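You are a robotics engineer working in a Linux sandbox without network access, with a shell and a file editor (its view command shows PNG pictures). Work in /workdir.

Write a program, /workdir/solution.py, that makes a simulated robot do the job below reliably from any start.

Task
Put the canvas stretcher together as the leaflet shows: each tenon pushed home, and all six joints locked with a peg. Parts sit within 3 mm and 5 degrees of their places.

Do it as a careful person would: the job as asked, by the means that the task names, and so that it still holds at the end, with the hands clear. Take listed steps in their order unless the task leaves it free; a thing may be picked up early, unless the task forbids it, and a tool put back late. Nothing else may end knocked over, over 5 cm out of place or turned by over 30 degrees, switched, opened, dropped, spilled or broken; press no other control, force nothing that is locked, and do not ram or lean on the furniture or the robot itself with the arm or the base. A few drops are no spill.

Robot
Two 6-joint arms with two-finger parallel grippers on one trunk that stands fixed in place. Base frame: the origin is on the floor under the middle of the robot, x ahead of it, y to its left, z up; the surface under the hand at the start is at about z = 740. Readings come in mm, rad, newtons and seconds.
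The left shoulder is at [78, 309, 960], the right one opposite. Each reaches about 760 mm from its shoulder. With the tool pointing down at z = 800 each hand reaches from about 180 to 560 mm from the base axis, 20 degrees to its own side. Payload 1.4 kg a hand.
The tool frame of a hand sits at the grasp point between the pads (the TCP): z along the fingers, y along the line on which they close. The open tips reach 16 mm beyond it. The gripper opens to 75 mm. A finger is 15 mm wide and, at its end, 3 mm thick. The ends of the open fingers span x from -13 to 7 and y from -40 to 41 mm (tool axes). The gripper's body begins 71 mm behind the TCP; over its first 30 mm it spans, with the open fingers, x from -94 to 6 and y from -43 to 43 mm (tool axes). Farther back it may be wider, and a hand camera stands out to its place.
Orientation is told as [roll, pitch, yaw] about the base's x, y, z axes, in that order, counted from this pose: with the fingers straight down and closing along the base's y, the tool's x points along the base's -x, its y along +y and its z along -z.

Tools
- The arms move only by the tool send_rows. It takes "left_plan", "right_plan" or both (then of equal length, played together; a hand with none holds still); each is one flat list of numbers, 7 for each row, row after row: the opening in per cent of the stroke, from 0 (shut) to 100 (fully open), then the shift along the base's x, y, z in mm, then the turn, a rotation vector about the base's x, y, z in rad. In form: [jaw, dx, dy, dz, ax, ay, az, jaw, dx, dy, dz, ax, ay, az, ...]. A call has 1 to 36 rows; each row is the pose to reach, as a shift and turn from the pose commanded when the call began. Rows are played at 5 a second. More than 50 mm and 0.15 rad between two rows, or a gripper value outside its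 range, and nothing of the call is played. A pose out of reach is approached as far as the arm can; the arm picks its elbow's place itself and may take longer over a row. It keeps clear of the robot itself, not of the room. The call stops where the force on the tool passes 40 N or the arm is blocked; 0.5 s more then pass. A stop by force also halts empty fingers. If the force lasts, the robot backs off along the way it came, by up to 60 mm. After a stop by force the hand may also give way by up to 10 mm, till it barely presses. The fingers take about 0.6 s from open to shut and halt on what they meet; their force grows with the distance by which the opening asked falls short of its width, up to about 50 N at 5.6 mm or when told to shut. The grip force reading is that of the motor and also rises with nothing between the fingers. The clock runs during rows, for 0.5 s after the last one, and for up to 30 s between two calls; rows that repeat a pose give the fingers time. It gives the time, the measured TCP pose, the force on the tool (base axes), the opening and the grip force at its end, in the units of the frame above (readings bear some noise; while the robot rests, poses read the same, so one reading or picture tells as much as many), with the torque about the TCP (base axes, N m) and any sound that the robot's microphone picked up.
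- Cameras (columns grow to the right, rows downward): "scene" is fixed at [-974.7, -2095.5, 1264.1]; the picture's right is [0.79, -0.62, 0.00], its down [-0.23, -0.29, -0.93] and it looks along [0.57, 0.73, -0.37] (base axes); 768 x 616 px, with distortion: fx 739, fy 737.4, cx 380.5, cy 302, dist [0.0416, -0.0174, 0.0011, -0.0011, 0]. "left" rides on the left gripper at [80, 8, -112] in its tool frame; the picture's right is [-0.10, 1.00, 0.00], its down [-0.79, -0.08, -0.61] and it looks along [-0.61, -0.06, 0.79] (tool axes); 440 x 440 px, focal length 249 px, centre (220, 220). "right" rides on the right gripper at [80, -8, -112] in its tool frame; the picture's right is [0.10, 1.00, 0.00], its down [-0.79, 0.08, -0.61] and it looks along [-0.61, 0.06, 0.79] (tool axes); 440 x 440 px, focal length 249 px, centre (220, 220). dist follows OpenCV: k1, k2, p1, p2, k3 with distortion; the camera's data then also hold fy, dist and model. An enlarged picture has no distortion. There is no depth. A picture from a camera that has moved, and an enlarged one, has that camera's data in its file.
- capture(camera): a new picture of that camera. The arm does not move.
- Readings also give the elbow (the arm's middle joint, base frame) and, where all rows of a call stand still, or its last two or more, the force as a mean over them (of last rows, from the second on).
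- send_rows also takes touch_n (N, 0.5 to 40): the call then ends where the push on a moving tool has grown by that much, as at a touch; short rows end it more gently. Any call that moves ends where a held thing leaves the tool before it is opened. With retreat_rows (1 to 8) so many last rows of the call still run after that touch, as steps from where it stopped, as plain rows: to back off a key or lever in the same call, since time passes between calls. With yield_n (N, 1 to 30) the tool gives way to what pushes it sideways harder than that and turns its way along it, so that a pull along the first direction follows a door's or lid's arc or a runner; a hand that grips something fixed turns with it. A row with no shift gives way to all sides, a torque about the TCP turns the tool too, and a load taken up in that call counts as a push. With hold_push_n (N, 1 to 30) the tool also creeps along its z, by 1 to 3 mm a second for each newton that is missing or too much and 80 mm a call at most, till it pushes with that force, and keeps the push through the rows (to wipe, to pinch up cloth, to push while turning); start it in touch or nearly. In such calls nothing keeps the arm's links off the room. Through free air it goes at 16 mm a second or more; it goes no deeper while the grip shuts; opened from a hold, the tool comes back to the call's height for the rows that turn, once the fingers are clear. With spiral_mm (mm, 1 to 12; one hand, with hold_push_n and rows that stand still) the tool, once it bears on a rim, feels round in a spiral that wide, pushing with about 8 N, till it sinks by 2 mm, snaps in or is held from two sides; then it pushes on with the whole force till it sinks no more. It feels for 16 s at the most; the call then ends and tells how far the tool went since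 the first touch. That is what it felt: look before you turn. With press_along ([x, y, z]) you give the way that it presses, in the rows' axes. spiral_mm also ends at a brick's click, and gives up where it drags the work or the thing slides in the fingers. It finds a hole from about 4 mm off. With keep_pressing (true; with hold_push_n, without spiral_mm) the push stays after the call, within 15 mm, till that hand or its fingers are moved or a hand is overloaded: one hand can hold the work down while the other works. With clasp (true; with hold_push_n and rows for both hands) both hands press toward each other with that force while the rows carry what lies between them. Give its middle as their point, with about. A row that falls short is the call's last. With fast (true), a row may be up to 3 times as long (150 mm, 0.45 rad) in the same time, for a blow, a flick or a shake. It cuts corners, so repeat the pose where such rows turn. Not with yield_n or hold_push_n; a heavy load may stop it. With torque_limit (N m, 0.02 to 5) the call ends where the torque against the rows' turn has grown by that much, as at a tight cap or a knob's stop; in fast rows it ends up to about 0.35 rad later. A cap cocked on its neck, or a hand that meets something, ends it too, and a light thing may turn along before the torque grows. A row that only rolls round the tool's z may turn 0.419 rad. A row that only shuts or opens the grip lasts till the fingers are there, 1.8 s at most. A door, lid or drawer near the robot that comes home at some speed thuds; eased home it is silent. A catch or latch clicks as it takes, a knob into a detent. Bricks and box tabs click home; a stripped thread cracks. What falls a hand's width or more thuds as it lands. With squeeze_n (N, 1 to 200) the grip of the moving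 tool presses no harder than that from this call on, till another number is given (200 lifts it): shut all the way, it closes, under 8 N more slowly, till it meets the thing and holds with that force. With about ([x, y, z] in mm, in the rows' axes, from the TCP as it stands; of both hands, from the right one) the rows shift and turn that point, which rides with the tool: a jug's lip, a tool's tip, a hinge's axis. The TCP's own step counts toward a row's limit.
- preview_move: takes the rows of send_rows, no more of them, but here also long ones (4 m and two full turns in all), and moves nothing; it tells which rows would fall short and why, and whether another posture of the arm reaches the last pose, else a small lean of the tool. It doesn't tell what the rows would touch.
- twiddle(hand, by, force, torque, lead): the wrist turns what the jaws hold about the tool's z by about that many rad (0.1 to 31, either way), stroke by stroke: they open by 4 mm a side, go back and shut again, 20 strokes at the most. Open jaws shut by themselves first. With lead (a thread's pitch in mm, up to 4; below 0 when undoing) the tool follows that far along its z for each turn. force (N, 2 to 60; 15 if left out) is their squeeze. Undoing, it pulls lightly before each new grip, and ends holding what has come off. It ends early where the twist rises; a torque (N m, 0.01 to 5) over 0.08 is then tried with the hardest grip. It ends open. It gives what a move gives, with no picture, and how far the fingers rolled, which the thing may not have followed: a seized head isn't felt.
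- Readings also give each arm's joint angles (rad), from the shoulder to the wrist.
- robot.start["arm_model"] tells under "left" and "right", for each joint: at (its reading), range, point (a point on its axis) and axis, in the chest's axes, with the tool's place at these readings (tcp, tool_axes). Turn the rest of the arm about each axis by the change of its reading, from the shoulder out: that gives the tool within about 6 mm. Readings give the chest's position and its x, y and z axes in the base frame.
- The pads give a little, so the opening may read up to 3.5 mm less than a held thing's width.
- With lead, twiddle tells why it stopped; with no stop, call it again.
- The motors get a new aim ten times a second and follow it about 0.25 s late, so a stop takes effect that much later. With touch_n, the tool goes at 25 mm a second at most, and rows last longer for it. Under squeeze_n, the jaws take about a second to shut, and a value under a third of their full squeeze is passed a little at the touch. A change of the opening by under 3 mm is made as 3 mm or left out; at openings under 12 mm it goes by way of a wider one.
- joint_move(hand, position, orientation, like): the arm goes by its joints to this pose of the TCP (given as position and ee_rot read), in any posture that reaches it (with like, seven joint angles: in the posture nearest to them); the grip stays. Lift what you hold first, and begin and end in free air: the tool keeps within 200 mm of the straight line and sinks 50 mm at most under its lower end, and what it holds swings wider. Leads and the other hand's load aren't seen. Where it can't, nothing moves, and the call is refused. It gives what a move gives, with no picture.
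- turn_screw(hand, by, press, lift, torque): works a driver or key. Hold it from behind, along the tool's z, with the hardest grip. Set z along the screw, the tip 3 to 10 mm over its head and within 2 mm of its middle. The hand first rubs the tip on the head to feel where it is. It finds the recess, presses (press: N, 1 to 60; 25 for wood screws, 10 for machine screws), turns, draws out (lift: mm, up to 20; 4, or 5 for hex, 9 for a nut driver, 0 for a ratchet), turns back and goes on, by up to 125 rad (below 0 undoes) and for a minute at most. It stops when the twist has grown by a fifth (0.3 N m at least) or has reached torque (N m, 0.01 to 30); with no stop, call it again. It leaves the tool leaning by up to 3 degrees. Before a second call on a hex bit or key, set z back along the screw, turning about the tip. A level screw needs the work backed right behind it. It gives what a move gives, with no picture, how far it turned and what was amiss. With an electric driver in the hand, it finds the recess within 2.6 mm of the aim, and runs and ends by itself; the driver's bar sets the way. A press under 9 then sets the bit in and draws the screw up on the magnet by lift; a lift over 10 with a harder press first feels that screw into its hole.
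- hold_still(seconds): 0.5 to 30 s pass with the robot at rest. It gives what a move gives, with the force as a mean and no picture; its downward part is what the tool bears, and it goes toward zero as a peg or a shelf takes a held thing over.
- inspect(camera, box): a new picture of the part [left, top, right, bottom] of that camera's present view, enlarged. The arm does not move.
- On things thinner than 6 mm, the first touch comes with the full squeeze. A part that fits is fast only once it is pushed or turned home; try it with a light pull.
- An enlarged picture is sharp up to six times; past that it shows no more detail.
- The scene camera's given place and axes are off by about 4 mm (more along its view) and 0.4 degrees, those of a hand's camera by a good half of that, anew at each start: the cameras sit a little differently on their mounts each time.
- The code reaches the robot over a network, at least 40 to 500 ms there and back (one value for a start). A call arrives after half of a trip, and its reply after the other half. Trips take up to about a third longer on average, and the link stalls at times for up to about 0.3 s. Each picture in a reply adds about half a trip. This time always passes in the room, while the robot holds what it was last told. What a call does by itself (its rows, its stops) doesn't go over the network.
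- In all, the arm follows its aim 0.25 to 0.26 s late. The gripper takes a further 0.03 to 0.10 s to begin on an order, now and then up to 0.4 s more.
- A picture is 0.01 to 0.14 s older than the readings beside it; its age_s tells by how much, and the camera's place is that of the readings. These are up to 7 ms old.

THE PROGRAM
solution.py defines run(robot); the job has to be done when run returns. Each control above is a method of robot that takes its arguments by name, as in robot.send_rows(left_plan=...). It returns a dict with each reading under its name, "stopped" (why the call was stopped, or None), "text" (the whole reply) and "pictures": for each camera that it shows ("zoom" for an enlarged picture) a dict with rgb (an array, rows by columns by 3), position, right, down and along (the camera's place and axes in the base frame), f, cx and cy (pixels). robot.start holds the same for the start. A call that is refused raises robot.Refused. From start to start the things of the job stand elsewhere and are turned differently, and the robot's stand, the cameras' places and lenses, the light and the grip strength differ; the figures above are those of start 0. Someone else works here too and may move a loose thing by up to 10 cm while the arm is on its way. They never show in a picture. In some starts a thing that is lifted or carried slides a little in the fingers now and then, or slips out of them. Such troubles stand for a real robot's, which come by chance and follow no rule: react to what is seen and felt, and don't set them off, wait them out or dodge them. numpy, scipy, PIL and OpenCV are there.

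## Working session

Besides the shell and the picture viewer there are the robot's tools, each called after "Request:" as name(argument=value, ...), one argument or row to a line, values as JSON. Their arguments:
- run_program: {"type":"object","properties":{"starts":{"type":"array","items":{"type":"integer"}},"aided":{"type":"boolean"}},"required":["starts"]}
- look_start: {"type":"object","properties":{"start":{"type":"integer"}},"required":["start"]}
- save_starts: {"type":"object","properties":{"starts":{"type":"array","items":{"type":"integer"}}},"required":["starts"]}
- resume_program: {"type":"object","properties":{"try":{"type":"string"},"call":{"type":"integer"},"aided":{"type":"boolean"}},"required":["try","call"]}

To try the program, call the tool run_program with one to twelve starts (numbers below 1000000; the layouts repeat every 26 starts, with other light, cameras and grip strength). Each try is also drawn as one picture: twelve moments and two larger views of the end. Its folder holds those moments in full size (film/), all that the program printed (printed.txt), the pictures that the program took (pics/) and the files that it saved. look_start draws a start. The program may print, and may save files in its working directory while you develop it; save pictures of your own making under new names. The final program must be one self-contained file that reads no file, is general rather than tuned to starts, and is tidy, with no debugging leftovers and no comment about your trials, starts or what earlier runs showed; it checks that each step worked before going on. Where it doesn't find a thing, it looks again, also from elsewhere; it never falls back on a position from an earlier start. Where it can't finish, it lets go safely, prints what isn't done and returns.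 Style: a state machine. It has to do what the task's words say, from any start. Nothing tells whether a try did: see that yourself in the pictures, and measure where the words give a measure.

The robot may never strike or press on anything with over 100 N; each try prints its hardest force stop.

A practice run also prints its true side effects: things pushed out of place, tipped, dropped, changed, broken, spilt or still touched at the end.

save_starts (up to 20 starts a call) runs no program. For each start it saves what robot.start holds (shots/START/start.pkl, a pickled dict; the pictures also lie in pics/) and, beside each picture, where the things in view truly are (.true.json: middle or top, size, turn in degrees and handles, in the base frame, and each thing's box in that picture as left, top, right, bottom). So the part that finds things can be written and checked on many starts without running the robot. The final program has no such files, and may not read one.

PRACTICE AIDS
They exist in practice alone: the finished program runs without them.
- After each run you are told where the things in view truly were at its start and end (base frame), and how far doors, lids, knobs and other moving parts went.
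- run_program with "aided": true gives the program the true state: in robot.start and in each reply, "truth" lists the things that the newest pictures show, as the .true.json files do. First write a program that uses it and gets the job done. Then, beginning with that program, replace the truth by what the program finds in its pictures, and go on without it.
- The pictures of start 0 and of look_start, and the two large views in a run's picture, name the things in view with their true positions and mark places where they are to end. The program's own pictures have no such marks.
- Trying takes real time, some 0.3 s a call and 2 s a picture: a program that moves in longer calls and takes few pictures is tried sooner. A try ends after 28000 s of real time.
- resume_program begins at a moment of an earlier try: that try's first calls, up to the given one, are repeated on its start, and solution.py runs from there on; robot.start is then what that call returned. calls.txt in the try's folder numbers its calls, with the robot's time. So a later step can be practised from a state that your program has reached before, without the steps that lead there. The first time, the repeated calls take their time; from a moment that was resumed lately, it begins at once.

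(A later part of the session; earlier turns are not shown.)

View /tmp/m.png

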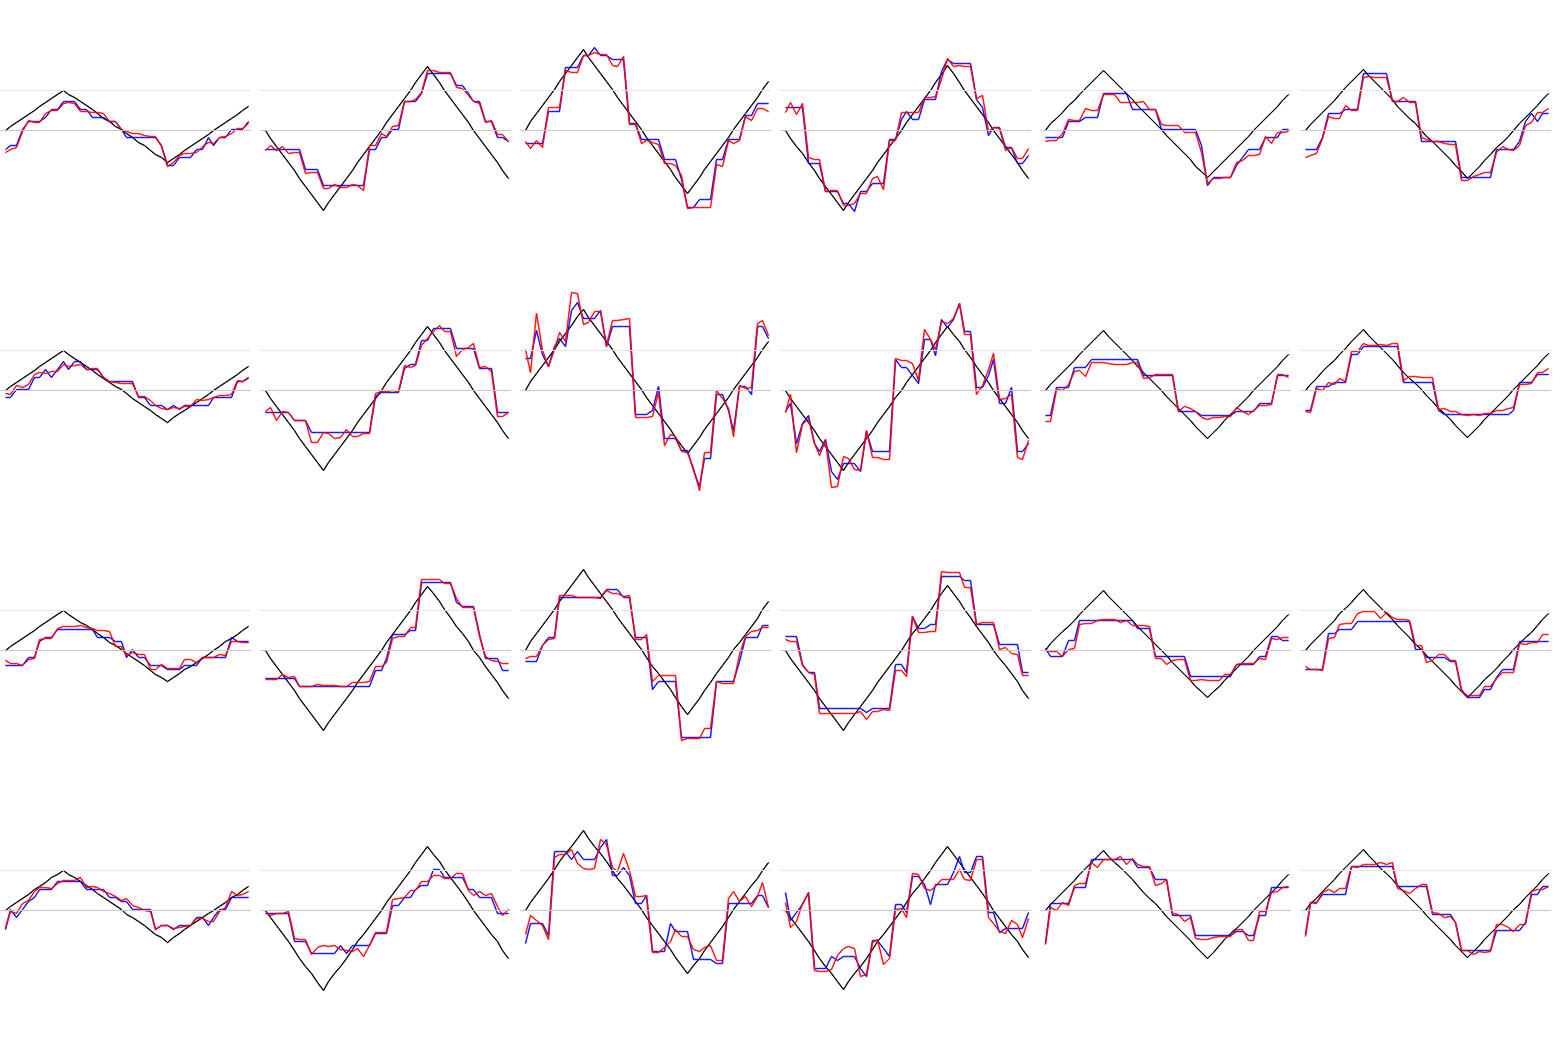

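```bash
cd /workdir && ls -la . dev runs && cat dev/build.sh && cat dev/p1_geom.py
```

```text
.:
total 64
drwxr-xr-x  8 agent agent  4096 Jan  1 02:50 .
drwxr-xr-x 22 root  root   4096 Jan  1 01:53 ..
drwxr-xr-x  2 agent agent  4096 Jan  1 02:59 __pycache__
drwxr-xr-x  2 agent agent  4096 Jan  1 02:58 dev
drwxr-xr-x  2 agent agent  4096 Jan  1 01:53 pics
drwxr-xr-x 12 agent agent  4096 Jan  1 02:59 runs
drwxr-xr-x 28 agent agent  4096 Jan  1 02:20 shots
-rw-r--r--  1 agent agent 30630 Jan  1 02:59 solution.py
drwxr-xr-x  3 agent agent  4096 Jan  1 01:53 start0

dev:
total 96
drwxr-xr-x 2 agent agent  4096 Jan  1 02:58 .
drwxr-xr-x 8 agent agent  4096 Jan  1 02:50 ..
-rw-r--r-- 1 agent agent  1484 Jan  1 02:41 base.py
-rwxr-xr-x 1 agent agent    99 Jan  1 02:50 build.sh
-rw-r--r-- 1 agent agent  2364 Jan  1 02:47 calib.py
-rw-r--r-- 1 agent agent  1406 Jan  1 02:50 dbg.py
-rw-r--r-- 1 agent agent  1645 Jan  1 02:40 kin.py
-rw-r--r-- 1 agent agent   726 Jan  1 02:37 mont.py
-rw-r--r-- 1 agent agent   503 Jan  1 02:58 ov.py
-rw-r--r-- 1 agent agent  3559 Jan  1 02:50 p1_geom.py
-rw-r--r-- 1 agent agent 11562 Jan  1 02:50 p2_vision.py
-rw-r--r-- 1 agent agent  6650 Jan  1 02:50 p3_world.py
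-rw-r--r-- 1 agent agent  6817 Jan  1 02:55 p4_arm.py
-rw-r--r-- 1 agent agent  8302 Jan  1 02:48 vis0.py
-rw-r--r-- 1 agent agent  1510 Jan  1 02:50 x1.py
-rw-r--r-- 1 agent agent   636 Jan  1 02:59 x2.py
-rw-r--r-- 1 agent agent  1580 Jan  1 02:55 x3.py
-rw-r--r-- 1 agent agent  1166 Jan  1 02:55 xh.py

runs:
total 48
drwxr-xr-x 12 agent agent 4096 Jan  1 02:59 .
drwxr-xr-x  8 agent agent 4096 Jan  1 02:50 ..
drwxr-xr-x  3 agent agent 4096 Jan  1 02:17 002_start1
drwxr-xr-x  4 agent agent 4096 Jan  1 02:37 004_start0
drwxr-xr-x  4 agent agent 4096 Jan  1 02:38 005_start0
drwxr-xr-x  4 agent agent 4096 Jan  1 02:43 006_start1
drwxr-xr-x  4 agent agent 4096 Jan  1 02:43 006_start24
drwxr-xr-x  4 agent agent 4096 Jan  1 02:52 007_start1
drwxr-xr-x  4 agent agent 4096 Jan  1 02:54 008_start1
drwxr-xr-x  4 agent agent 4096 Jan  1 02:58 009_start1
drwxr-xr-x  4 agent agent 4096 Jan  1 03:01 010_start1
drwxr-xr-x  4 agent agent 4096 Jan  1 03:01 010_start3
#!/bin/bash
cd /workdir; cat dev/p[1-9]_*.py "$@" > solution.py; python3 -m py_compile solution.py
import cv2
import numpy as np
from scipy.spatial.transform import Rotation

# ---------------------------------------------------------------- poses (mm, rad)

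TOOL_DOWN = np.diag([-1.0, 1.0, -1.0])


def turn(vector):
    return cv2.Rodrigues(np.asarray(vector, float))[0]


def turn_vector(matrix):
    return Rotation.from_matrix(matrix).as_rotvec()


def pose(rotation=None, place=(0, 0, 0)):
    T = np.eye(4)
    T[:3, 3] = place
    if rotation is not None:
        T[:3, :3] = rotation
    return T


def flat(x=0.0, y=0.0, z=0.0, yaw=0.0):
    return pose(turn([0, 0, yaw]), (x, y, z))


def inverse(T):
    return pose(T[:3, :3].T, -T[:3, :3].T @ T[:3, 3])


def apply(T, points):
    return np.asarray(points, float) @ T[:3, :3].T + T[:3, 3]


def nudged(T, step):
    """T shifted by step[:3] and turned about its own origin by step[3:], both in the outer axes."""
    return pose(turn(step[3:]) @ T[:3, :3], T[:3, 3] + step[:3])


def shifted(T, shift):
    return pose(T[:3, :3], T[:3, 3] + shift)


def step_between(a, b):
    return np.r_[b[:3, 3] - a[:3, 3], turn_vector(b[:3, :3] @ a[:3, :3].T)]


def yaw_of(T):
    return np.arctan2(T[1, 0], T[0, 0])


def wrap(angle):
    return (angle + np.pi) % (2 * np.pi) - np.pi


def hand_pose(place, yaw, tilt):
    """The fingers close level; yaw turns the hand about the vertical, tilt points it away from the camera (degrees)."""
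    return pose(turn([0, 0, np.radians(yaw)]) @ turn([0, -np.radians(tilt), 0]) @ TOOL_DOWN, place)


def lever(offset):
    """Maps a small step of a body at one point to its step at a point lying offset farther on."""
    M = np.eye(6)
    M[:3, 3:] = np.cross(offset, np.eye(3))
    return M


def both_axes(R):
    return np.kron(np.eye(2), R)


class Chain:
    """Forward and inverse kinematics of one arm."""

    JOINTS = [0, 1, 3, 4, 5, 6]

    def __init__(self, start, side):
        model, chest = start["arm_model"][side], np.array(start["chest position"])
        self.at, self.range, self.points, self.axes = (
            np.array(model[key], float)[self.JOINTS] for key in ("at", "range", "point", "axis"))
        self.points += chest
        self.axes /= np.linalg.norm(self.axes, axis=1)[:, None]
        self.tool = pose(Rotation.from_matrix(np.array(model["tool_axes"]).T).as_matrix(), model["tcp"] + chest)
        self.shoulder = self.points[0]

    def forward(self, q):
        T, points, axes = np.eye(4), [], []
        for point, axis, angle in zip(self.points, self.axes, q - self.at):
            points.append(apply(T, point))
            axes.append(T[:3, :3] @ axis)
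            R = turn(axis * angle)
            T = T @ pose(R, point - R @ point)
        T = T @ self.tool
        return T, np.vstack([np.cross(axes, T[:3, 3] - np.array(points)).T, np.transpose(axes)])

    def solve(self, T, q=None):
        """Joint angles for a tool pose, and the room (rad) left to the joints' ends; below 0 if out of reach."""
        q = np.array([0, 0.8, 1.0, 1.0, 1.57, 0]) if q is None else q.copy()
        weight = np.array([1, 1, 1, 200, 200, 200.0])
        for _ in range(30):
            now, J = self.forward(q)
            miss = step_between(now, T) * weight
            if np.linalg.norm(miss) < 0.05:
                return q, min((q - self.range[:, 0]).min(), (self.range[:, 1] - q).min(), q[2] - 0.3)
            J = J * weight[:, None]
            dq = np.linalg.solve(J.T @ J + 25 * np.eye(6), J.T @ miss)
            q += dq * min(1, 0.4 / np.abs(dq).max())
            q[2] = max(q[2], 0.15)
        return q, -1.0
```

```bash
cd /workdir && cat dev/p2_vision.py dev/p3_world.py
```

```text
# ---------------------------------------------------------------- the kit

BOARD_TOP = 752.0
BAR_Z = BOARD_TOP + 9
BAR_TOP = BOARD_TOP + 18
MORTISES = (-130.0, 0.0, 130.0)     # along a long bar; they open toward its +x
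HOLE_X = 2.0                        # peg holes, from a long bar's middle line
HOME_X = 100.0                      # middle of a member that is pushed home, from that line
PEG_RADIUS, PEG_HEAD, PEG_SHANK = 8.0, 14.0, 17.0

BENCH, GREY, RACK, WOOD, PEG = range(5)
WARM, BRIGHT, PLAIN, RED, HOLE = range(5)


class Shape:
    """Boxes and holes of a thing, with points along all their edges."""

    def __init__(self, stuff, boxes, holes=(), spacing=2.0):
        self.stuff = stuff
        self.boxes = [(np.array(middle, float), np.array(half, float)) for middle, half in boxes]
        self.holes = np.array(holes, float).reshape(-1, 3)
        points, runs = [], []
        for middle, half in self.boxes:
            for a in range(3):
                n = max(2, round(2 * half[a] / spacing))
                for signs in ((-1, -1), (-1, 1), (1, -1), (1, 1)):
                    unit = np.insert(np.tile(signs, (n, 1)).astype(float), a, (2 * np.arange(n) + 1) / n - 1, axis=1)
                    points.append(middle + unit * half)
                    runs.append(np.tile(np.eye(3)[a] * 2 * half[a] / n, (n, 1)))
        straight = sum(map(len, points))
        for middle in self.holes:
            points.append(middle + ring(4.05, 0, 20))
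            runs.append(np.cross([0, 0, np.pi / 10], ring(4.05, 0, 20)))
        self.points, self.runs = np.vstack(points), np.vstack(runs)
        self.on_hole = np.arange(len(self.points)) >= straight


def ring(radius, z, n):
    angle = 2 * np.pi * np.arange(n) / n
    return np.c_[radius * np.cos(angle), radius * np.sin(angle), np.full(n, float(z))]


def member_shape(half_width, half_tenon):
    tenons = [((x, 0, 0), (15.6, half_tenon, 4)) for x in (-95.6, 95.6)]
    return Shape(WOOD, [((0, 0, 0), (80, half_width, 9))] + tenons, [(-98, 0, 4), (98, 0, 4)])


SHAPES = {
    "board": Shape(GREY, [((0, 0, 0), (160, 430, 6))], spacing=4),
    "rack": Shape(RACK, [((0, 0, 0), (151, 18, 9))], spacing=3),
    "long": Shape(WOOD, [((0, 0, 0), (20.1, 150.1, 9))], [(HOLE_X, y, 9) for y in MORTISES]),
    "short": member_shape(20, 14),
    "brace": member_shape(14.1, 10),
    "peg": Shape(PEG, [((0, 0, 7), (7, 7, 7))]),      # its origin lies under the head
}
PEG_OUTLINE = np.vstack([ring(7.9, 0.8, 32), ring(7.9, 12.3, 32), ring(6.8, 14.1, 32)])

# ---------------------------------------------------------------- pictures

MOUNTS = {"left": pose(turn(np.radians([-28.47, -31.33, 91.76])), (79.5, 7.9, -112.0)),
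          "right": pose(turn(np.radians([-30.6, -27.7, 81.1])), (79.6, -7.8, -111.7))}
FINGER = np.array([(5.5, 1, 16), (-7, -0.5, 12), (-60, 0, -40), (0, 9, -7), (3, 26, -48), (6, 25, -70),
                   (-60, 20, -70)], float)


def box_corners(low, high):
    return np.array([(x, y, z) for x in (low[0], high[0]) for y in (low[1], high[1]) for z in (low[2], high[2])], float)


def hand_hulls(gap):
    """Convex pieces of a hand in its tool frame: two fingers, the body, the camera."""
    fingers = [(FINGER + [0, gap / 2, 0]) * [1, sign, 1] for sign in (-1, 1)]
    return fingers + [box_corners((-94, -50, -240), (6, 50, -68)), box_corners((0, -32, -150), (105, 32, -92))]


class Picture:
    def __init__(self, data, plain_f):
        self.rgb, self.f = data["rgb"], data["f"]
        self.centre = np.array([data["cx"], data["cy"]]) - 0.5
        self.zoom = self.f / plain_f
        self.size = np.array(self.rgb.shape[1::-1])
        soft = cv2.GaussianBlur(self.rgb.astype(np.float32), (0, 0), 0.7)
        logs = np.log(soft + 14)
        # warmth, redness, brightness, and warmth as a plain difference
        self.channels = np.dstack([logs[..., 0] - logs[..., 2], logs[..., 0] - logs[..., 1],
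                                   np.log(soft @ np.float32([0.3, 0.5, 0.2]) + 30), (soft[..., 0] - soft[..., 2]) / 255])
        self.free = np.ones(self.rgb.shape[:2], bool)

    def hide(self, hulls):
        """Masks the hand's own body and the given convex pieces (camera frame)."""
        mask = np.ones(self.rgb.shape[:2], np.uint8)
        mask[max(0, int(self.centre[1] + 0.31 * self.f)):] = 0
        for hull in hulls:
            if hull[:, 2].max() > 10:
                pixels = self.project(np.c_[hull[:, :2], hull[:, 2].clip(10)]).clip(-2e4, 2e4)
                cv2.fillConvexPoly(mask, cv2.convexHull(pixels.astype(np.int32)), 0)
        self.free = cv2.distanceTransform(mask, cv2.DIST_L2, 3) > 2 + 2.5 * self.zoom

    def project(self, points):
        return points[..., :2] / np.maximum(points[..., 2:], 1e-3) * self.f + self.centre

    def rays(self, pixels):
        return np.c_[(pixels - self.centre) / self.f, np.ones(len(pixels))]

    def shows(self, pixels, margin=3):
        inside = ((pixels > margin) & (pixels < self.size - 1 - margin)).all(-1)
        index = np.where(inside[..., None], pixels, 0).round().astype(int)
        return inside & self.free[index[..., 1], index[..., 0]]

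    def sample(self, pixels):
        return cv2.remap(self.channels, pixels.astype(np.float32), None, cv2.INTER_LINEAR,
                         borderMode=cv2.BORDER_REPLICATE)


def cast(items, rays):
    """For each ray: depth, index and stuff of the first item it meets, and whether on a top face."""
    depth, who = np.full(len(rays), 1e5), np.full(len(rays), -1)
    stuff, top = np.full(len(rays), BENCH), np.zeros(len(rays), bool)
    for index, (kind, T) in enumerate(items):
        d, o = rays @ T[:3, :3], inverse(T)[:3, 3]
        d = np.where(np.abs(d) < 1e-9, 1e-9, d).T
        for middle, half in SHAPES[kind].boxes:
            t1, t2 = (middle - half - o)[:, None] / d, (middle + half - o)[:, None] / d
            near, far = np.minimum(t1, t2), np.maximum(t1, t2)
            if kind == "peg":
                a = d[0] ** 2 + d[1] ** 2
                b = o[:2] @ d[:2] / a
                root = np.sqrt(np.maximum(b * b - (o[:2] @ o[:2] - PEG_RADIUS ** 2) / a, 0))
                near[:2], far[:2] = -b - root, -b + root
            enter = near.max(0)
            hit = (enter < far.min(0)) & (enter > 0) & (enter < depth)
            depth[hit], who[hit], top[hit] = enter[hit], index, (near[2] == enter)[hit]
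            stuff[hit] = np.where(top[hit], GREY, BENCH) if kind == "board" else SHAPES[kind].stuff
    return depth, who, stuff, top


def peg_outline(picture, T):
    pixels = picture.project(apply(T, PEG_OUTLINE)).astype(np.float32)
    corners = PEG_OUTLINE[cv2.convexHull(pixels, returnPoints=False).ravel()]
    points, runs = [], []
    for a, b in zip(corners, np.roll(corners, -1, 0)):
        n = max(1, int(np.linalg.norm(b - a) / 1.2))
        points += [a + (b - a) * (i + 0.5) / n for i in range(n)]
        runs += [(b - a) / n] * n
    return np.array(points), np.array(runs), np.zeros(len(points), bool)


class Edges:
    """The edge points of the items (kind, pose in the camera) that a picture should show, and where it shows them."""

    def __init__(self, picture, items, reach, only=None):
        found = []
        for index, (kind, T) in enumerate(items):
            shape = SHAPES[kind]
            points, runs, on_hole = peg_outline(picture, T) if kind == "peg" else (shape.points, shape.runs, shape.on_hole)
            seen = apply(T, points)
            keep = (seen[:, 2] > 20) & picture.shows(picture.project(seen)) & (only is None or index in only)
            found.append([a[keep] for a in (np.full(len(seen), index), points, seen, runs @ T[:3, :3].T, on_hole)])
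        owner, points, seen, runs, on_hole = (np.concatenate(column) for column in zip(*found))
        pixels = picture.project(seen)
        along = picture.project(seen + runs / 2) - picture.project(seen - runs / 2)
        length = np.linalg.norm(along, axis=1) + 1e-9
        normal = along[:, ::-1] * [-1, 1] / length[:, None]
        aside = normal * np.maximum(1.2, 0.7 * picture.f / seen[:, 2:])
        depth = cast(items, picture.rays(pixels))[0]
        _, who1, stuff1, top1 = cast(items, picture.rays(pixels + aside))
        _, who2, stuff2, top2 = cast(items, picture.rays(pixels - aside))
        on_peg = np.array([kind == "peg" for kind, _ in items])[owner]
        grey1, grey2 = np.isin(stuff1, (GREY, RACK)), np.isin(stuff2, (GREY, RACK))
        peg1, peg2, wood1, wood2 = stuff1 == PEG, stuff2 == PEG, stuff1 == WOOD, stuff2 == WOOD
        sort, flip, weight = np.full(len(owner), -1), np.zeros(len(owner), bool), np.minimum(1, length / 5)
        for case, name, flipped, share in (
                (grey1 != grey2, WARM, grey1, np.where((wood1 & ~top1) | (wood2 & ~top2), 0.15, 1)),
                (wood1 & wood2 & (top1 != top2) & (np.where(top1, who1, who2) == owner) & (points[:, 2] > 8),
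                 BRIGHT, top2, 1),
                (grey1 & grey2 & ((stuff1 != stuff2) | (top1 != top2)) & (points[:, 2] > 0), PLAIN, False, 0.3),
                ((peg1 != peg2) & ~grey1 & ~grey2, RED, peg2, 1),
                (on_hole & (who1 == who2) & top1 & top2, HOLE, False, 1.5)):
            sort, flip = np.where(case, name, sort), np.where(case, flipped, flip)
            weight = np.where(case, weight * share, weight)
        keep = ((sort >= 0) & (depth > seen[:, 2] - np.where(on_peg, 8, 0.5)) & ((who1 == owner) | (who2 == owner))
                & (on_peg | ~(peg1 | peg2)) & (on_hole == (sort == HOLE)))
        self.owner, self.points, self.sort, self.weight = owner[keep], points[keep], sort[keep], weight[keep]
        self.normal = np.where(flip[:, None], -normal, normal)[keep]
        self.pixels, self.found = pixels[keep], np.zeros(keep.sum(), bool)
        self.miss = np.zeros(keep.sum())
        if keep.any():
            self.match(picture, reach)

    def match(self, picture, reach):
        """Moves each point along its normal onto the nearest strong edge of its sort."""
        step = max(0.5, reach / 24)
        span = max(1 if step > 0.9 else 2, round(picture.zoom ** 0.5 / step))
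        count = int(np.ceil(reach / step)) + 2 * span
        offsets = np.arange(-count, count + 1) * step
        line = self.pixels[:, None] + offsets[:, None] * self.normal[:, None]
        side = self.normal[:, None, ::-1] * [1, -1]
        values = (picture.sample(line) + picture.sample(line + side) + picture.sample(line - side)) / 3
        near, far = values[:, 3 * span:-span] - values[:, span:-3 * span], values[:, 4 * span:] - values[:, :-4 * span]
        sort = self.sort[:, None]
        score = np.select(
            [sort == WARM, sort == PLAIN, sort == RED],
            [(far[..., 0] / 0.25).clip(0, 1) * (near[..., 0] + 3 * near[..., 3]) / 2, 1.5 * np.abs(near[..., 2]),
             (far[..., 1] / 0.1).clip(0, 1) * (2 * near[..., 1] - near[..., 2])], near[..., 2])
        score = score.clip(0) * picture.shows(line[:, 2 * span:-2 * span], 1)
        offsets, before, here, after = offsets[2 * span + 1:-2 * span - 1], score[:, :-2], score[:, 1:-1], score[:, 2:]
        peak = (here >= before) & (here > after) & (here > 0.06)
        best = np.arange(len(here)), (np.sqrt(here) * peak * np.exp(-0.5 * (offsets / reach) ** 2)).argmax(1)
        bend = np.minimum(before[best] - 2 * here[best] + after[best], -1e-9)
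        self.found = peak[best]
        self.miss = (offsets[best[1]] + step * 0.5 * (before[best] - after[best]) / bend) * self.found
        self.pixels = self.pixels + self.miss[:, None] * self.normal


# ---------------------------------------------------------------- what is believed about the parts and the arms

class Part:
    """A thing on the bench; T is its pose in the base frame, or in the tool frame of the hand that holds it."""

    def __init__(self, name, kind, T, block):
        self.name, self.kind, self.T, self.block = name, kind, T, block
        self.holder = None
        self.lost = False
        self.shown, self.agreement = 0.0, 0.0

    @property
    def pose(self):
        return self.T if self.holder is None else self.holder.pose @ self.T

    @property
    def place(self):
        return self.pose[:3, 3]


def spread(shift, angle, height=None, lean=None):
    """Variances of a step: mm sideways and in height, degrees about the vertical and about the level axes."""
    height, lean = shift if height is None else height, angle if lean is None else lean
    return np.diag(np.r_[shift, shift, height, np.radians([lean, lean, angle])] ** 2)


class World:
    """One Kalman filter over the parts' poses and the arms' errors (joint offsets and play), fed by edges in pictures."""

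    def __init__(self):
        self.parts, self.arms = [], []
        self.cov = np.zeros((0, 0))

    def new_block(self, cov):
        n = len(self.cov)
        self.cov = np.pad(self.cov, (0, len(cov)))
        self.cov[n:, n:] = cov
        return slice(n, n + len(cov))

    def add(self, name, kind, T, cov):
        self.parts.append(Part(name, kind, T, self.new_block(cov)))
        return self.parts[-1]

    def motion(self, thing):
        """Maps a change of the state to the step of a part or an arm, at its origin and in base axes."""
        G = np.zeros((6, len(self.cov)))
        if not isinstance(thing, Part):
            G[:, thing.block] = np.hstack([thing.jacobian, np.eye(6)])
        elif thing.holder is None:
            G[:, thing.block] = np.eye(6)
        else:
            G = lever(thing.place - thing.holder.place) @ self.motion(thing.holder)
            G[:, thing.block] = both_axes(thing.holder.pose[:3, :3])
        return G

    def remap(self, block, rows):
        F = np.eye(len(self.cov))
        F[block] = rows
        self.cov = F @ self.cov @ F.T

    def loosen(self, parts, cov, about=None):
        """The parts may have moved together by a step with this covariance (base axes)."""
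        about = parts[0].place if about is None else about
        G = np.zeros((len(self.cov), 6))
        for part in parts:
            axes = np.eye(3) if part.holder is None else part.holder.pose[:3, :3].T
            G[part.block] = both_axes(axes) @ lever(part.place - about)
        self.cov += G @ cov @ G.T

    def set_holder(self, part, arm):
        T, G = part.pose, self.motion(part)
        if arm is not None:
            G = both_axes(arm.pose[:3, :3].T) @ (G - lever(part.place - arm.place) @ self.motion(arm))
            T = inverse(arm.pose) @ T
        self.remap(part.block, G)
        part.T, part.holder = T, arm

    def lay_flat(self, part, height):
        part.T = flat(*part.place[:2], height, yaw_of(part.T))
        self.remap(part.block, np.diag([1.0, 1, 0, 0, 0, 1]) @ self.motion(part))

    def reset(self, part, T, cov):
        part.T, part.holder, part.lost = T, None, False
        self.remap(part.block, 0)
        self.cov[part.block, part.block] = cov

    def doubt(self, a, b):
        """Standard deviations of the step of a against b, at the origin of a."""
        G = self.motion(a) - lever(a.place - b.place) @ self.motion(b)
        return np.sqrt(np.diag(G @ self.cov @ G.T).clip(0))

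    def state(self):
        return [part.T for part in self.parts], [arm.error for arm in self.arms]

    def set_state(self, state, change):
        for part, T in zip(self.parts, state[0]):
            part.T = nudged(T, change[part.block])
        for arm, error in zip(self.arms, state[1]):
            arm.set_error(error + change[arm.block])

    def items(self, arm, parts):
        into_camera = inverse(arm.camera)
        return [(part.kind, into_camera @ part.pose) for part in parts]

    def fit(self, arm, picture, reaches, ignored=()):
        """Fits the state to a picture, coarse to fine, and returns the covariance that would go with the result."""
        parts = [part for part in self.parts if not part.lost]
        used = {i for i, part in enumerate(parts) if part not in ignored}
        prior, n = self.state(), len(self.cov)
        change = np.zeros(n)
        for reach in reaches:
            edges = Edges(picture, self.items(arm, parts), reach, used)
            trust = edges.weight * edges.found * (edges.sort != PLAIN if reach > 8 else 1)
            for _ in range(3):
                H, b, camera, own = np.zeros((n, n)), np.zeros(n), arm.camera, self.motion(arm)
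                for i in np.unique(edges.owner):
                    part, mine = parts[i], edges.owner == i
                    points, normal = apply(part.pose, edges.points[mine]), edges.normal[mine]
                    seen = apply(inverse(camera), points)
                    miss = ((edges.pixels[mine] - picture.project(seen)) * normal).sum(1)
                    pull = np.c_[normal, -(normal * seen[:, :2]).sum(1) / seen[:, 2]] * picture.f / seen[:, 2:]
                    pull = pull @ camera[:3, :3].T
                    J = np.c_[pull, np.cross(points - part.place, pull)]
                    noise = np.maximum(0.3 * reach, 0.6 * picture.f / seen[:, 2]).clip(1.0)
                    weight = trust[mine] / noise ** 2 / (1 + (miss / (0.7 * noise)) ** 2)
                    G = self.motion(part) - lever(part.place - arm.place) @ own
                    H += G.T @ (J.T @ (J * weight[:, None])) @ G
                    b += G.T @ (J.T @ (weight * miss))
                cov = np.linalg.solve(np.eye(n) + self.cov @ H, self.cov)
                change = cov @ (b + H @ change)
                self.set_state(prior, change)
        self.rate(arm, picture)
        return (cov + cov.T) / 2

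    def rate(self, arm, picture):
        """Notes for each part how much of it should be in view and which share of that is."""
        parts = [part for part in self.parts if not part.lost]
        tolerance = 0.9 + 0.7 * picture.zoom
        self.edges = edges = Edges(picture, self.items(arm, parts), 2 * tolerance)
        good = edges.found & (np.abs(edges.miss) < tolerance)
        for part in self.parts:
            part.shown, part.agreement = 0.0, 0.0
        for i, part in enumerate(parts):
            weight = edges.weight * (edges.owner == i)
            part.shown, part.agreement = weight.sum(), weight[good].sum() / max(weight.sum(), 1e-6)
```

```bash
cd /workdir && cat dev/p4_arm.py dev/dbg.py dev/xh.py dev/x1.py dev/x2.py; cat dev/x3.py
```

```text
# ---------------------------------------------------------------- arms

FULL_GAP = 75.0
FINGERTIP = np.array([5.0, 1.0, 15.5])
PLAY = spread(1.3, 0.3)


class Arm:
    def __init__(self, robot, world, side):
        self.robot, self.world, self.side = robot, world, side
        self.chain, self.mount = Chain(robot.start, side), MOUNTS[side]
        self.plain_f = robot.start["pictures"][side]["f"]
        self.error, self.jaw = np.zeros(12), FULL_GAP
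        self.take_readings(robot.start)
        self.aim = self.read                                    # the pose last commanded
        self.band = np.array([3.5, 9, 7, 6, 4, 3]) / 1000       # how far friction holds each joint behind its aim
        hidden = np.eye(6) / np.radians(2.2) ** 2 + self.jacobian[:3].T @ self.jacobian[:3] / 8.0 ** 2
        self.block = world.new_block(np.block([[np.linalg.inv(hidden), np.zeros((6, 6))], [np.zeros((6, 6)), PLAY]]))
        world.arms.append(self)

    def take_readings(self, reply):
        angles = Rotation.from_euler("xyz", reply[self.side + "_ee_rot"]).as_matrix()
        self.read = pose(angles @ TOOL_DOWN, reply[self.side + "_position"])
        self.q = self.chain.solve(self.read, np.array(reply[self.side + "_joint angles"])[Chain.JOINTS])[0]
        self.gap, self.force = reply[self.side + "_finger_gap"], np.array(reply[self.side + "_ft_force"])
        self.moment = np.array(reply[self.side + "_moment"])
        self.set_error(self.error)

    def set_error(self, error):
        """The true tool pose is the one read, bent by the joint offsets and moved by the play."""
        bent, self.jacobian = self.chain.forward(self.q + error[:6])
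        self.error, self.pose = error, nudged(bent @ inverse(self.chain.forward(self.q)[0]) @ self.read, error[6:])

    @property
    def place(self):
        return self.pose[:3, 3]

    @property
    def camera(self):
        return self.pose @ self.mount

    def reading_for(self, T):
        """The pose that will be read when the tool truly is at T."""
        q = self.chain.solve(nudged(T, -self.error[6:]), self.q + self.error[:6])[0]
        return self.chain.forward(q - self.error[:6])[0] @ inverse(self.chain.forward(q)[0]) @ nudged(T, -self.error[6:])

    def room(self, T):
        return self.chain.solve(self.reading_for(T), self.q)[1]

    def send(self, steps, jaw=None, **options):
        """Plays rows (steps from the commanded pose) and brings the filter up to date."""
        self.jaw = self.jaw if jaw is None else float(np.clip(jaw, 0, FULL_GAP))
        plan = [float(v) for step in steps for v in (100 * self.jaw / FULL_GAP, *step)]
        reply = self.robot.send_rows(**{self.side + "_plan": plan}, **options)
        self.update(reply)
        self.stopped = reply["stopped"] or ("out of reach" in reply["text"] and "out of reach")
        self.aim = self.read if self.stopped else nudged(self.aim, steps[-1])
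        return reply

    def update(self, reply):
        for arm in self.world.arms:
            before = arm.read
            arm.take_readings(reply)
            moved = step_between(before, arm.read)
            way = np.linalg.norm(moved[:3]) + 150 * np.linalg.norm(moved[3:]) + (8 if arm is self else 0)
            kept, play = np.exp(-way / 300), slice(arm.block.start + 6, arm.block.stop)
            self.world.remap(play, kept * np.eye(len(self.world.cov))[play])
            self.world.cov[play, play] += (1 - kept ** 2) * PLAY
            arm.set_error(np.r_[arm.error[:6], kept * arm.error[6:]])

    def step(self, step, jaw=None, pace=30.0, rest=1, **options):
        """A straight move from the commanded pose, at pace mm a row."""
        step = np.pad(np.asarray(step, float), (0, 6 - len(step)))
        n = int(max(1, np.ceil(np.linalg.norm(step[:3]) / pace), np.ceil(np.linalg.norm(step[3:]) / 0.11)))
        n = min(n, 36 - rest)
        return self.send([step * min(i + 1, n) / n for i in range(n + rest)], jaw, **options)

    def move(self, T, free=True, **options):
        """Goes straight to the true pose T, aiming each joint past its goal by what friction will hold back."""
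        goal = self.reading_for(T)
        q = self.chain.solve(goal, self.q)[0]
        nominal, J = self.chain.forward(q)
        heading = np.linalg.solve(J, step_between(self.read, goal))
        lag = self.band * np.clip(heading / 0.0015, -1, 1) * np.where(np.abs(heading) > 0.01, 1, 0.8)
        aim = nudged(goal, J @ lag)
        reply = self.step(step_between(self.aim, aim), **options)
        if free and not self.stopped:
            known = np.linalg.solve(J, step_between(self.read, self.aim))
            known = np.where(np.abs(heading) > 0.04, lag, known.clip(-1.5 * self.band, 1.5 * self.band))
            self.aim = nudged(self.read, J @ known)
        return reply

    def settle(self, T, tolerance=0.7, tries=4, **options):
        """Moves until the readings say that the tool is at T."""
        for _ in range(tries):
            self.move(T, **options)
            miss = step_between(self.pose, T)
            if self.stopped or np.linalg.norm(miss[:3]) + 60 * np.linalg.norm(miss[3:]) < tolerance + 0.3:
                break

    def measure_friction(self):
        """Swings all joints a little to and fro and sees how far each stays behind."""
        q, lags = self.chain.solve(self.aim, self.q)[0], []
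        swing = np.array([1, -1, 1, -1, 1, 1]) * 0.03
        for sign in (1, -1, 1):
            self.step(step_between(self.aim, self.chain.forward(q + sign * swing)[0]), pace=10)
            lags.append(self.chain.solve(self.aim, self.q)[0] - self.q)
        self.band = np.clip(((lags[0] + lags[2]) / 2 - lags[1]) / 2 * np.sign(swing), 0.001, 0.03)
        self.aim = self.chain.forward(self.q + self.band * np.sign(swing))[0]

    def picture(self, centre=None, zoom=1.0):
        """A picture of the whole view, or enlarged round a point, with the hands masked."""
        if centre is None:
            data = self.robot.capture(camera=self.side)["pictures"][self.side]
        else:
            size = self.robot.start["pictures"][self.side]["rgb"].shape[0]
            x, y, z = apply(inverse(self.camera), centre)
            half = int(size / 2 / zoom)
            u, v = (int(np.clip(size / 2 + self.plain_f * c / max(z, 1), half, size - half)) for c in (x, y))
            data = self.robot.inspect(camera=self.side, box=[u - half, v - half, u + half, v + half])["pictures"]["zoom"]
        picture = Picture(data, self.plain_f)
        hulls = [apply(inverse(self.mount), hull) for hull in hand_hulls(self.gap)[:2]]
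        for other in self.world.arms:
            if other is not self:
                hulls += [apply(inverse(self.camera) @ other.pose, hull) for hull in hand_hulls(other.gap)]
        picture.hide(hulls)
        return picture



import pickle as _pk
np.set_printoptions(precision=2, suppress=True, linewidth=170)
_N=[0]
def draw(pic,ed,sc=2):
    im=cv2.resize(pic.rgb,None,fx=sc,fy=sc,interpolation=cv2.INTER_CUBIC).copy()
    col=[(0,255,0),(0,0,255),(255,255,0),(0,255,255),(255,0,255)]
    tol=0.9+0.7*pic.zoom
    for uv,t,ok,m,n in zip(ed.pixels,ed.sort,ed.found,ed.miss,ed.normal):
        p=((uv-m*n+.5)*sc-.5).round().astype(int); c=col[t] if ok and abs(m)<tol else (255,0,0)
        cv2.circle(im,tuple(map(int,p)),1,c,-1)
    return np.ascontiguousarray(im[::-1,::-1])
def dump(pic,world,tag=''):
    im=draw(pic,world.edges); _N[0]+=1
    cv2.putText(im,tag,(5,40),0,0.8,(0,255,0),2)
    cv2.imwrite('o%03d.jpg'%_N[0],im[...,::-1],[1,88])
    print('  pic',_N[0],tag,' '.join('%s:%d/%.2f'%(p.name,p.shown,p.agreement) for p in world.parts if p.shown>3))
def show(T): 
    return '[%.1f %.1f %.1f | %.1f %.1f %.1f]'%(*T[:3,3],*Rotation.from_matrix(T[:3,:3]).as_euler('xyz',degrees=True))
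def world_from_layout(w,bd):
    B=flat(bd[0],bd[1],BAR_Z,np.radians(bd[2])); P={}
    def add(n,k,x,y,z=0,a=0): P[n]=w.add(n,k,B@flat(x,y,z,a),spread(0.5,0.2,0,0))
    add('board','board',0,0,-15); add('rack','rack',0,-390); add('A','long',-115,0); add('B','long',0,255,0,-np.pi/2)
    add('s1','short',0,-225); add('s2','short',0,-310); add('br','brace',0,345)
    for i in range(6): add('p%d'%i,'peg',-125+50*i,-390,9)
    return P
class X:
    def __init__(s,robot,bd):
        s.robot=robot; s.w=w=World(); s.L=L=Arm(robot,w,'left'); s.R=R=Arm(robot,w,'right'); s.P=world_from_layout(w,bd)
        R.move(hand_pose((400,-350,900),0,10)); R.move(hand_pose((480,-250,880),0,10)); R.measure_friction(); s.look(R,(30,20,12,7,4,2.5))
        L.move(hand_pose((400,350,900),0,10)); L.move(hand_pose((500,250,880),0,15)); L.measure_friction(); s.look(L,(30,20,12,7,4,2.5))
        print('band',R.band*1000,L.band*1000)
    def look(s,a,reaches=(8,4,2.5),tag='',**k):
        pic=a.picture(**k); s.w.cov=s.w.fit(a,pic,[r*pic.zoom**.7 for r in reaches]); dump(pic,s.w,tag); return pic
    def settle(s,a,T,**k):
        t=s.robot_time(a); a.settle(T,**k); m=step_between(a.pose,T); print('  settle',m[:3],np.degrees(m[3:]),a.stopped)
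    def robot_time(s,a): return 0
    def grab(s,a,part,local,yaw,tilt,width,jaw=62):
        def T(h): return hand_pose(apply(part.pose,local)+[0,0,h],np.degrees(yaw_of(part.pose))+yaw,tilt)
        a.move(T(50),jaw=jaw); s.look(a); a.move(T(20)); s.look(a); s.settle(a,T(0)); s.look(a); s.settle(a,T(0))
        a.step((0,0,0),jaw=0,rest=4); print('gap',a.gap,a.force)
def run(robot):
    w=World(); L=Arm(robot,w,'left'); R=Arm(robot,w,'right'); P=world_from_layout(w,(566,39,-2))
    def look(a,reaches=(8,4,2.5),tag='',**k):
        pic=a.picture(**k); w.cov=w.fit(a,pic,reaches); dump(pic,w,tag); return pic
    R.move(hand_pose((400,-350,900),0,10)); R.move(hand_pose((480,-250,880),0,10)); look(R,(30,20,12,7,4,2.5))
    L.move(hand_pose((400,350,900),0,10)); L.move(hand_pose((520,350,880),0,10)); look(L,(30,20,12,7,4,2.5))
    # finger side view
    L.move(hand_pose((450,60,860),0,20),jaw=20); R.move(hand_pose((450,-60,850),90,35)); look(R)
    R.picture(L.place,3); print('L in R cam',show(inverse(R.camera)@L.pose))
    _pk.dump(inverse(R.camera)@L.pose,open('side.pkl','wb'))
    L.move(hand_pose((450,300,880),0,20),jaw=75)
    R.move(hand_pose((520,-70,830),0,25)); look(R)
    print('fine steps')
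    for ax in range(3):
        for d in (1,1,1,1,1,-1,-1,-1,-1,-1,-1,-1,1,1):
            b=R.read; R.step(np.eye(3)[ax]*d); s=step_between(b,R.read); print(ax,d,s[:3],np.degrees(s[3:]),R.force)
    b=R.read; R.update(robot.hold_still(seconds=3)); print('creep',step_between(b,R.read))
    # is A loose?
    A=P['A']
    R.move(hand_pose(apply(A.pose,(45,-60,60)),0,25),jaw=0); look(R)
    R.move(hand_pose(apply(A.pose,(45,-60,12)),0,25)); look(R)
    for i in range(8):
        b=R.read; r=R.step((-5,0,0)); print(step_between(b,R.read)[:3],R.force,r['stopped'])
    R.step((0,0,60)); w.loosen([A],spread(10,5,0,0)); look(R,(25,15,8,4,2.5)); print(show(A.pose))
def run(robot):
    w=World(); L=Arm(robot,w,'left'); R=Arm(robot,w,'right'); log=[]
    def st(step,**k):
        r=R.step(step,**k); q=np.array(r['right_joint angles'])[Chain.JOINTS]; qc=R.chain.solve(R.aim,q)[0]
        log.append(np.r_[r['time'],qc,q,R.q,R.force])
    def go(T,**k): st(step_between(R.aim,T),**k)
    go(hand_pose((400,-350,900),0,10))
    for T in (hand_pose((440,-330,810),0,20),hand_pose((540,-70,810),0,25)):
        go(T); q=R.chain.solve(R.aim,R.q)[0]
        for d in [1]*10+[-1]*18+[1]*14:
            q=q+d*np.array([1,-2,2,-2,1.5,1.5])/1000; go(R.chain.forward(q)[0])
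    np.save('log.npy',np.array(log))
def run(robot):
    x=X(robot,(566,39,-2)); w,L,R,P=x.w,x.L,x.R,x.P; A=P['A']; s=P['s1']
    x.grab(R,s,(-25,0,10.5),0,20,40)
    w.loosen([s],spread(1.5,1.5,0.5,1)); x.look(R); w.set_holder(s,R); w.loosen([s],spread(0.5,0.5))
    R.move(shifted(R.pose,(0,0,30))); x.look(R); print('in hand',show(s.T),'world',show(s.pose))
    def goal(d,z=0.3): return A.pose@flat(HOME_X+d,-130,z)@inverse(s.T)
    R.move(goal(45,30)); x.look(R); x.settle(R,goal(40,2)); x.look(R); 
    for i in range(2):
        x.settle(R,goal(36)); x.look(R); print('rel',show(inverse(A.pose)@s.pose),w.doubt(s,A))
    for d in (30,24,16,8,0,-4):
        R.move(goal(d),free=False,pace=4); w.loosen([A],spread(3,1.5,0,0)); w.loosen([s],spread(0.3,0.3)); x.look(R); print('rel',show(inverse(A.pose)@s.pose),'A',show(A.pose),R.force)
    R.step((0,0,0),jaw=60,rest=3); w.set_holder(s,None); w.lay_flat(s,BAR_Z); w.loosen([s],spread(1,1,0,0))
    R.move(shifted(R.pose,(0,0,50))); x.look(R); print('rel',show(inverse(A.pose)@s.pose))
    p=P['p0']; R.move(hand_pose(p.place+(0,0,80),0,20))
    x.grab(R,p,(0,0,18.5),0,20,16,jaw=36); x.look(R,centre=p.place,zoom=3)
    w.set_holder(p,R); w.loosen([p],spread(1,3))
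    R.move(shifted(R.pose,(0,0,35)),pace=5); x.look(R); x.look(R,centre=p.place,zoom=5); print('in hand',show(p.T),'world',show(p.pose))
    L.move(hand_pose((440,100,860),0,10)); L.move(hand_pose((430,-170,840),-85,45)); x.look(L); 
    pic=x.look(L,centre=p.place,zoom=6); print(show(inverse(L.camera)@p.pose)); _pk.dump((inverse(L.camera)@p.pose,pic.f,pic.centre,pic.rgb),open('peg.pkl','wb'))
```

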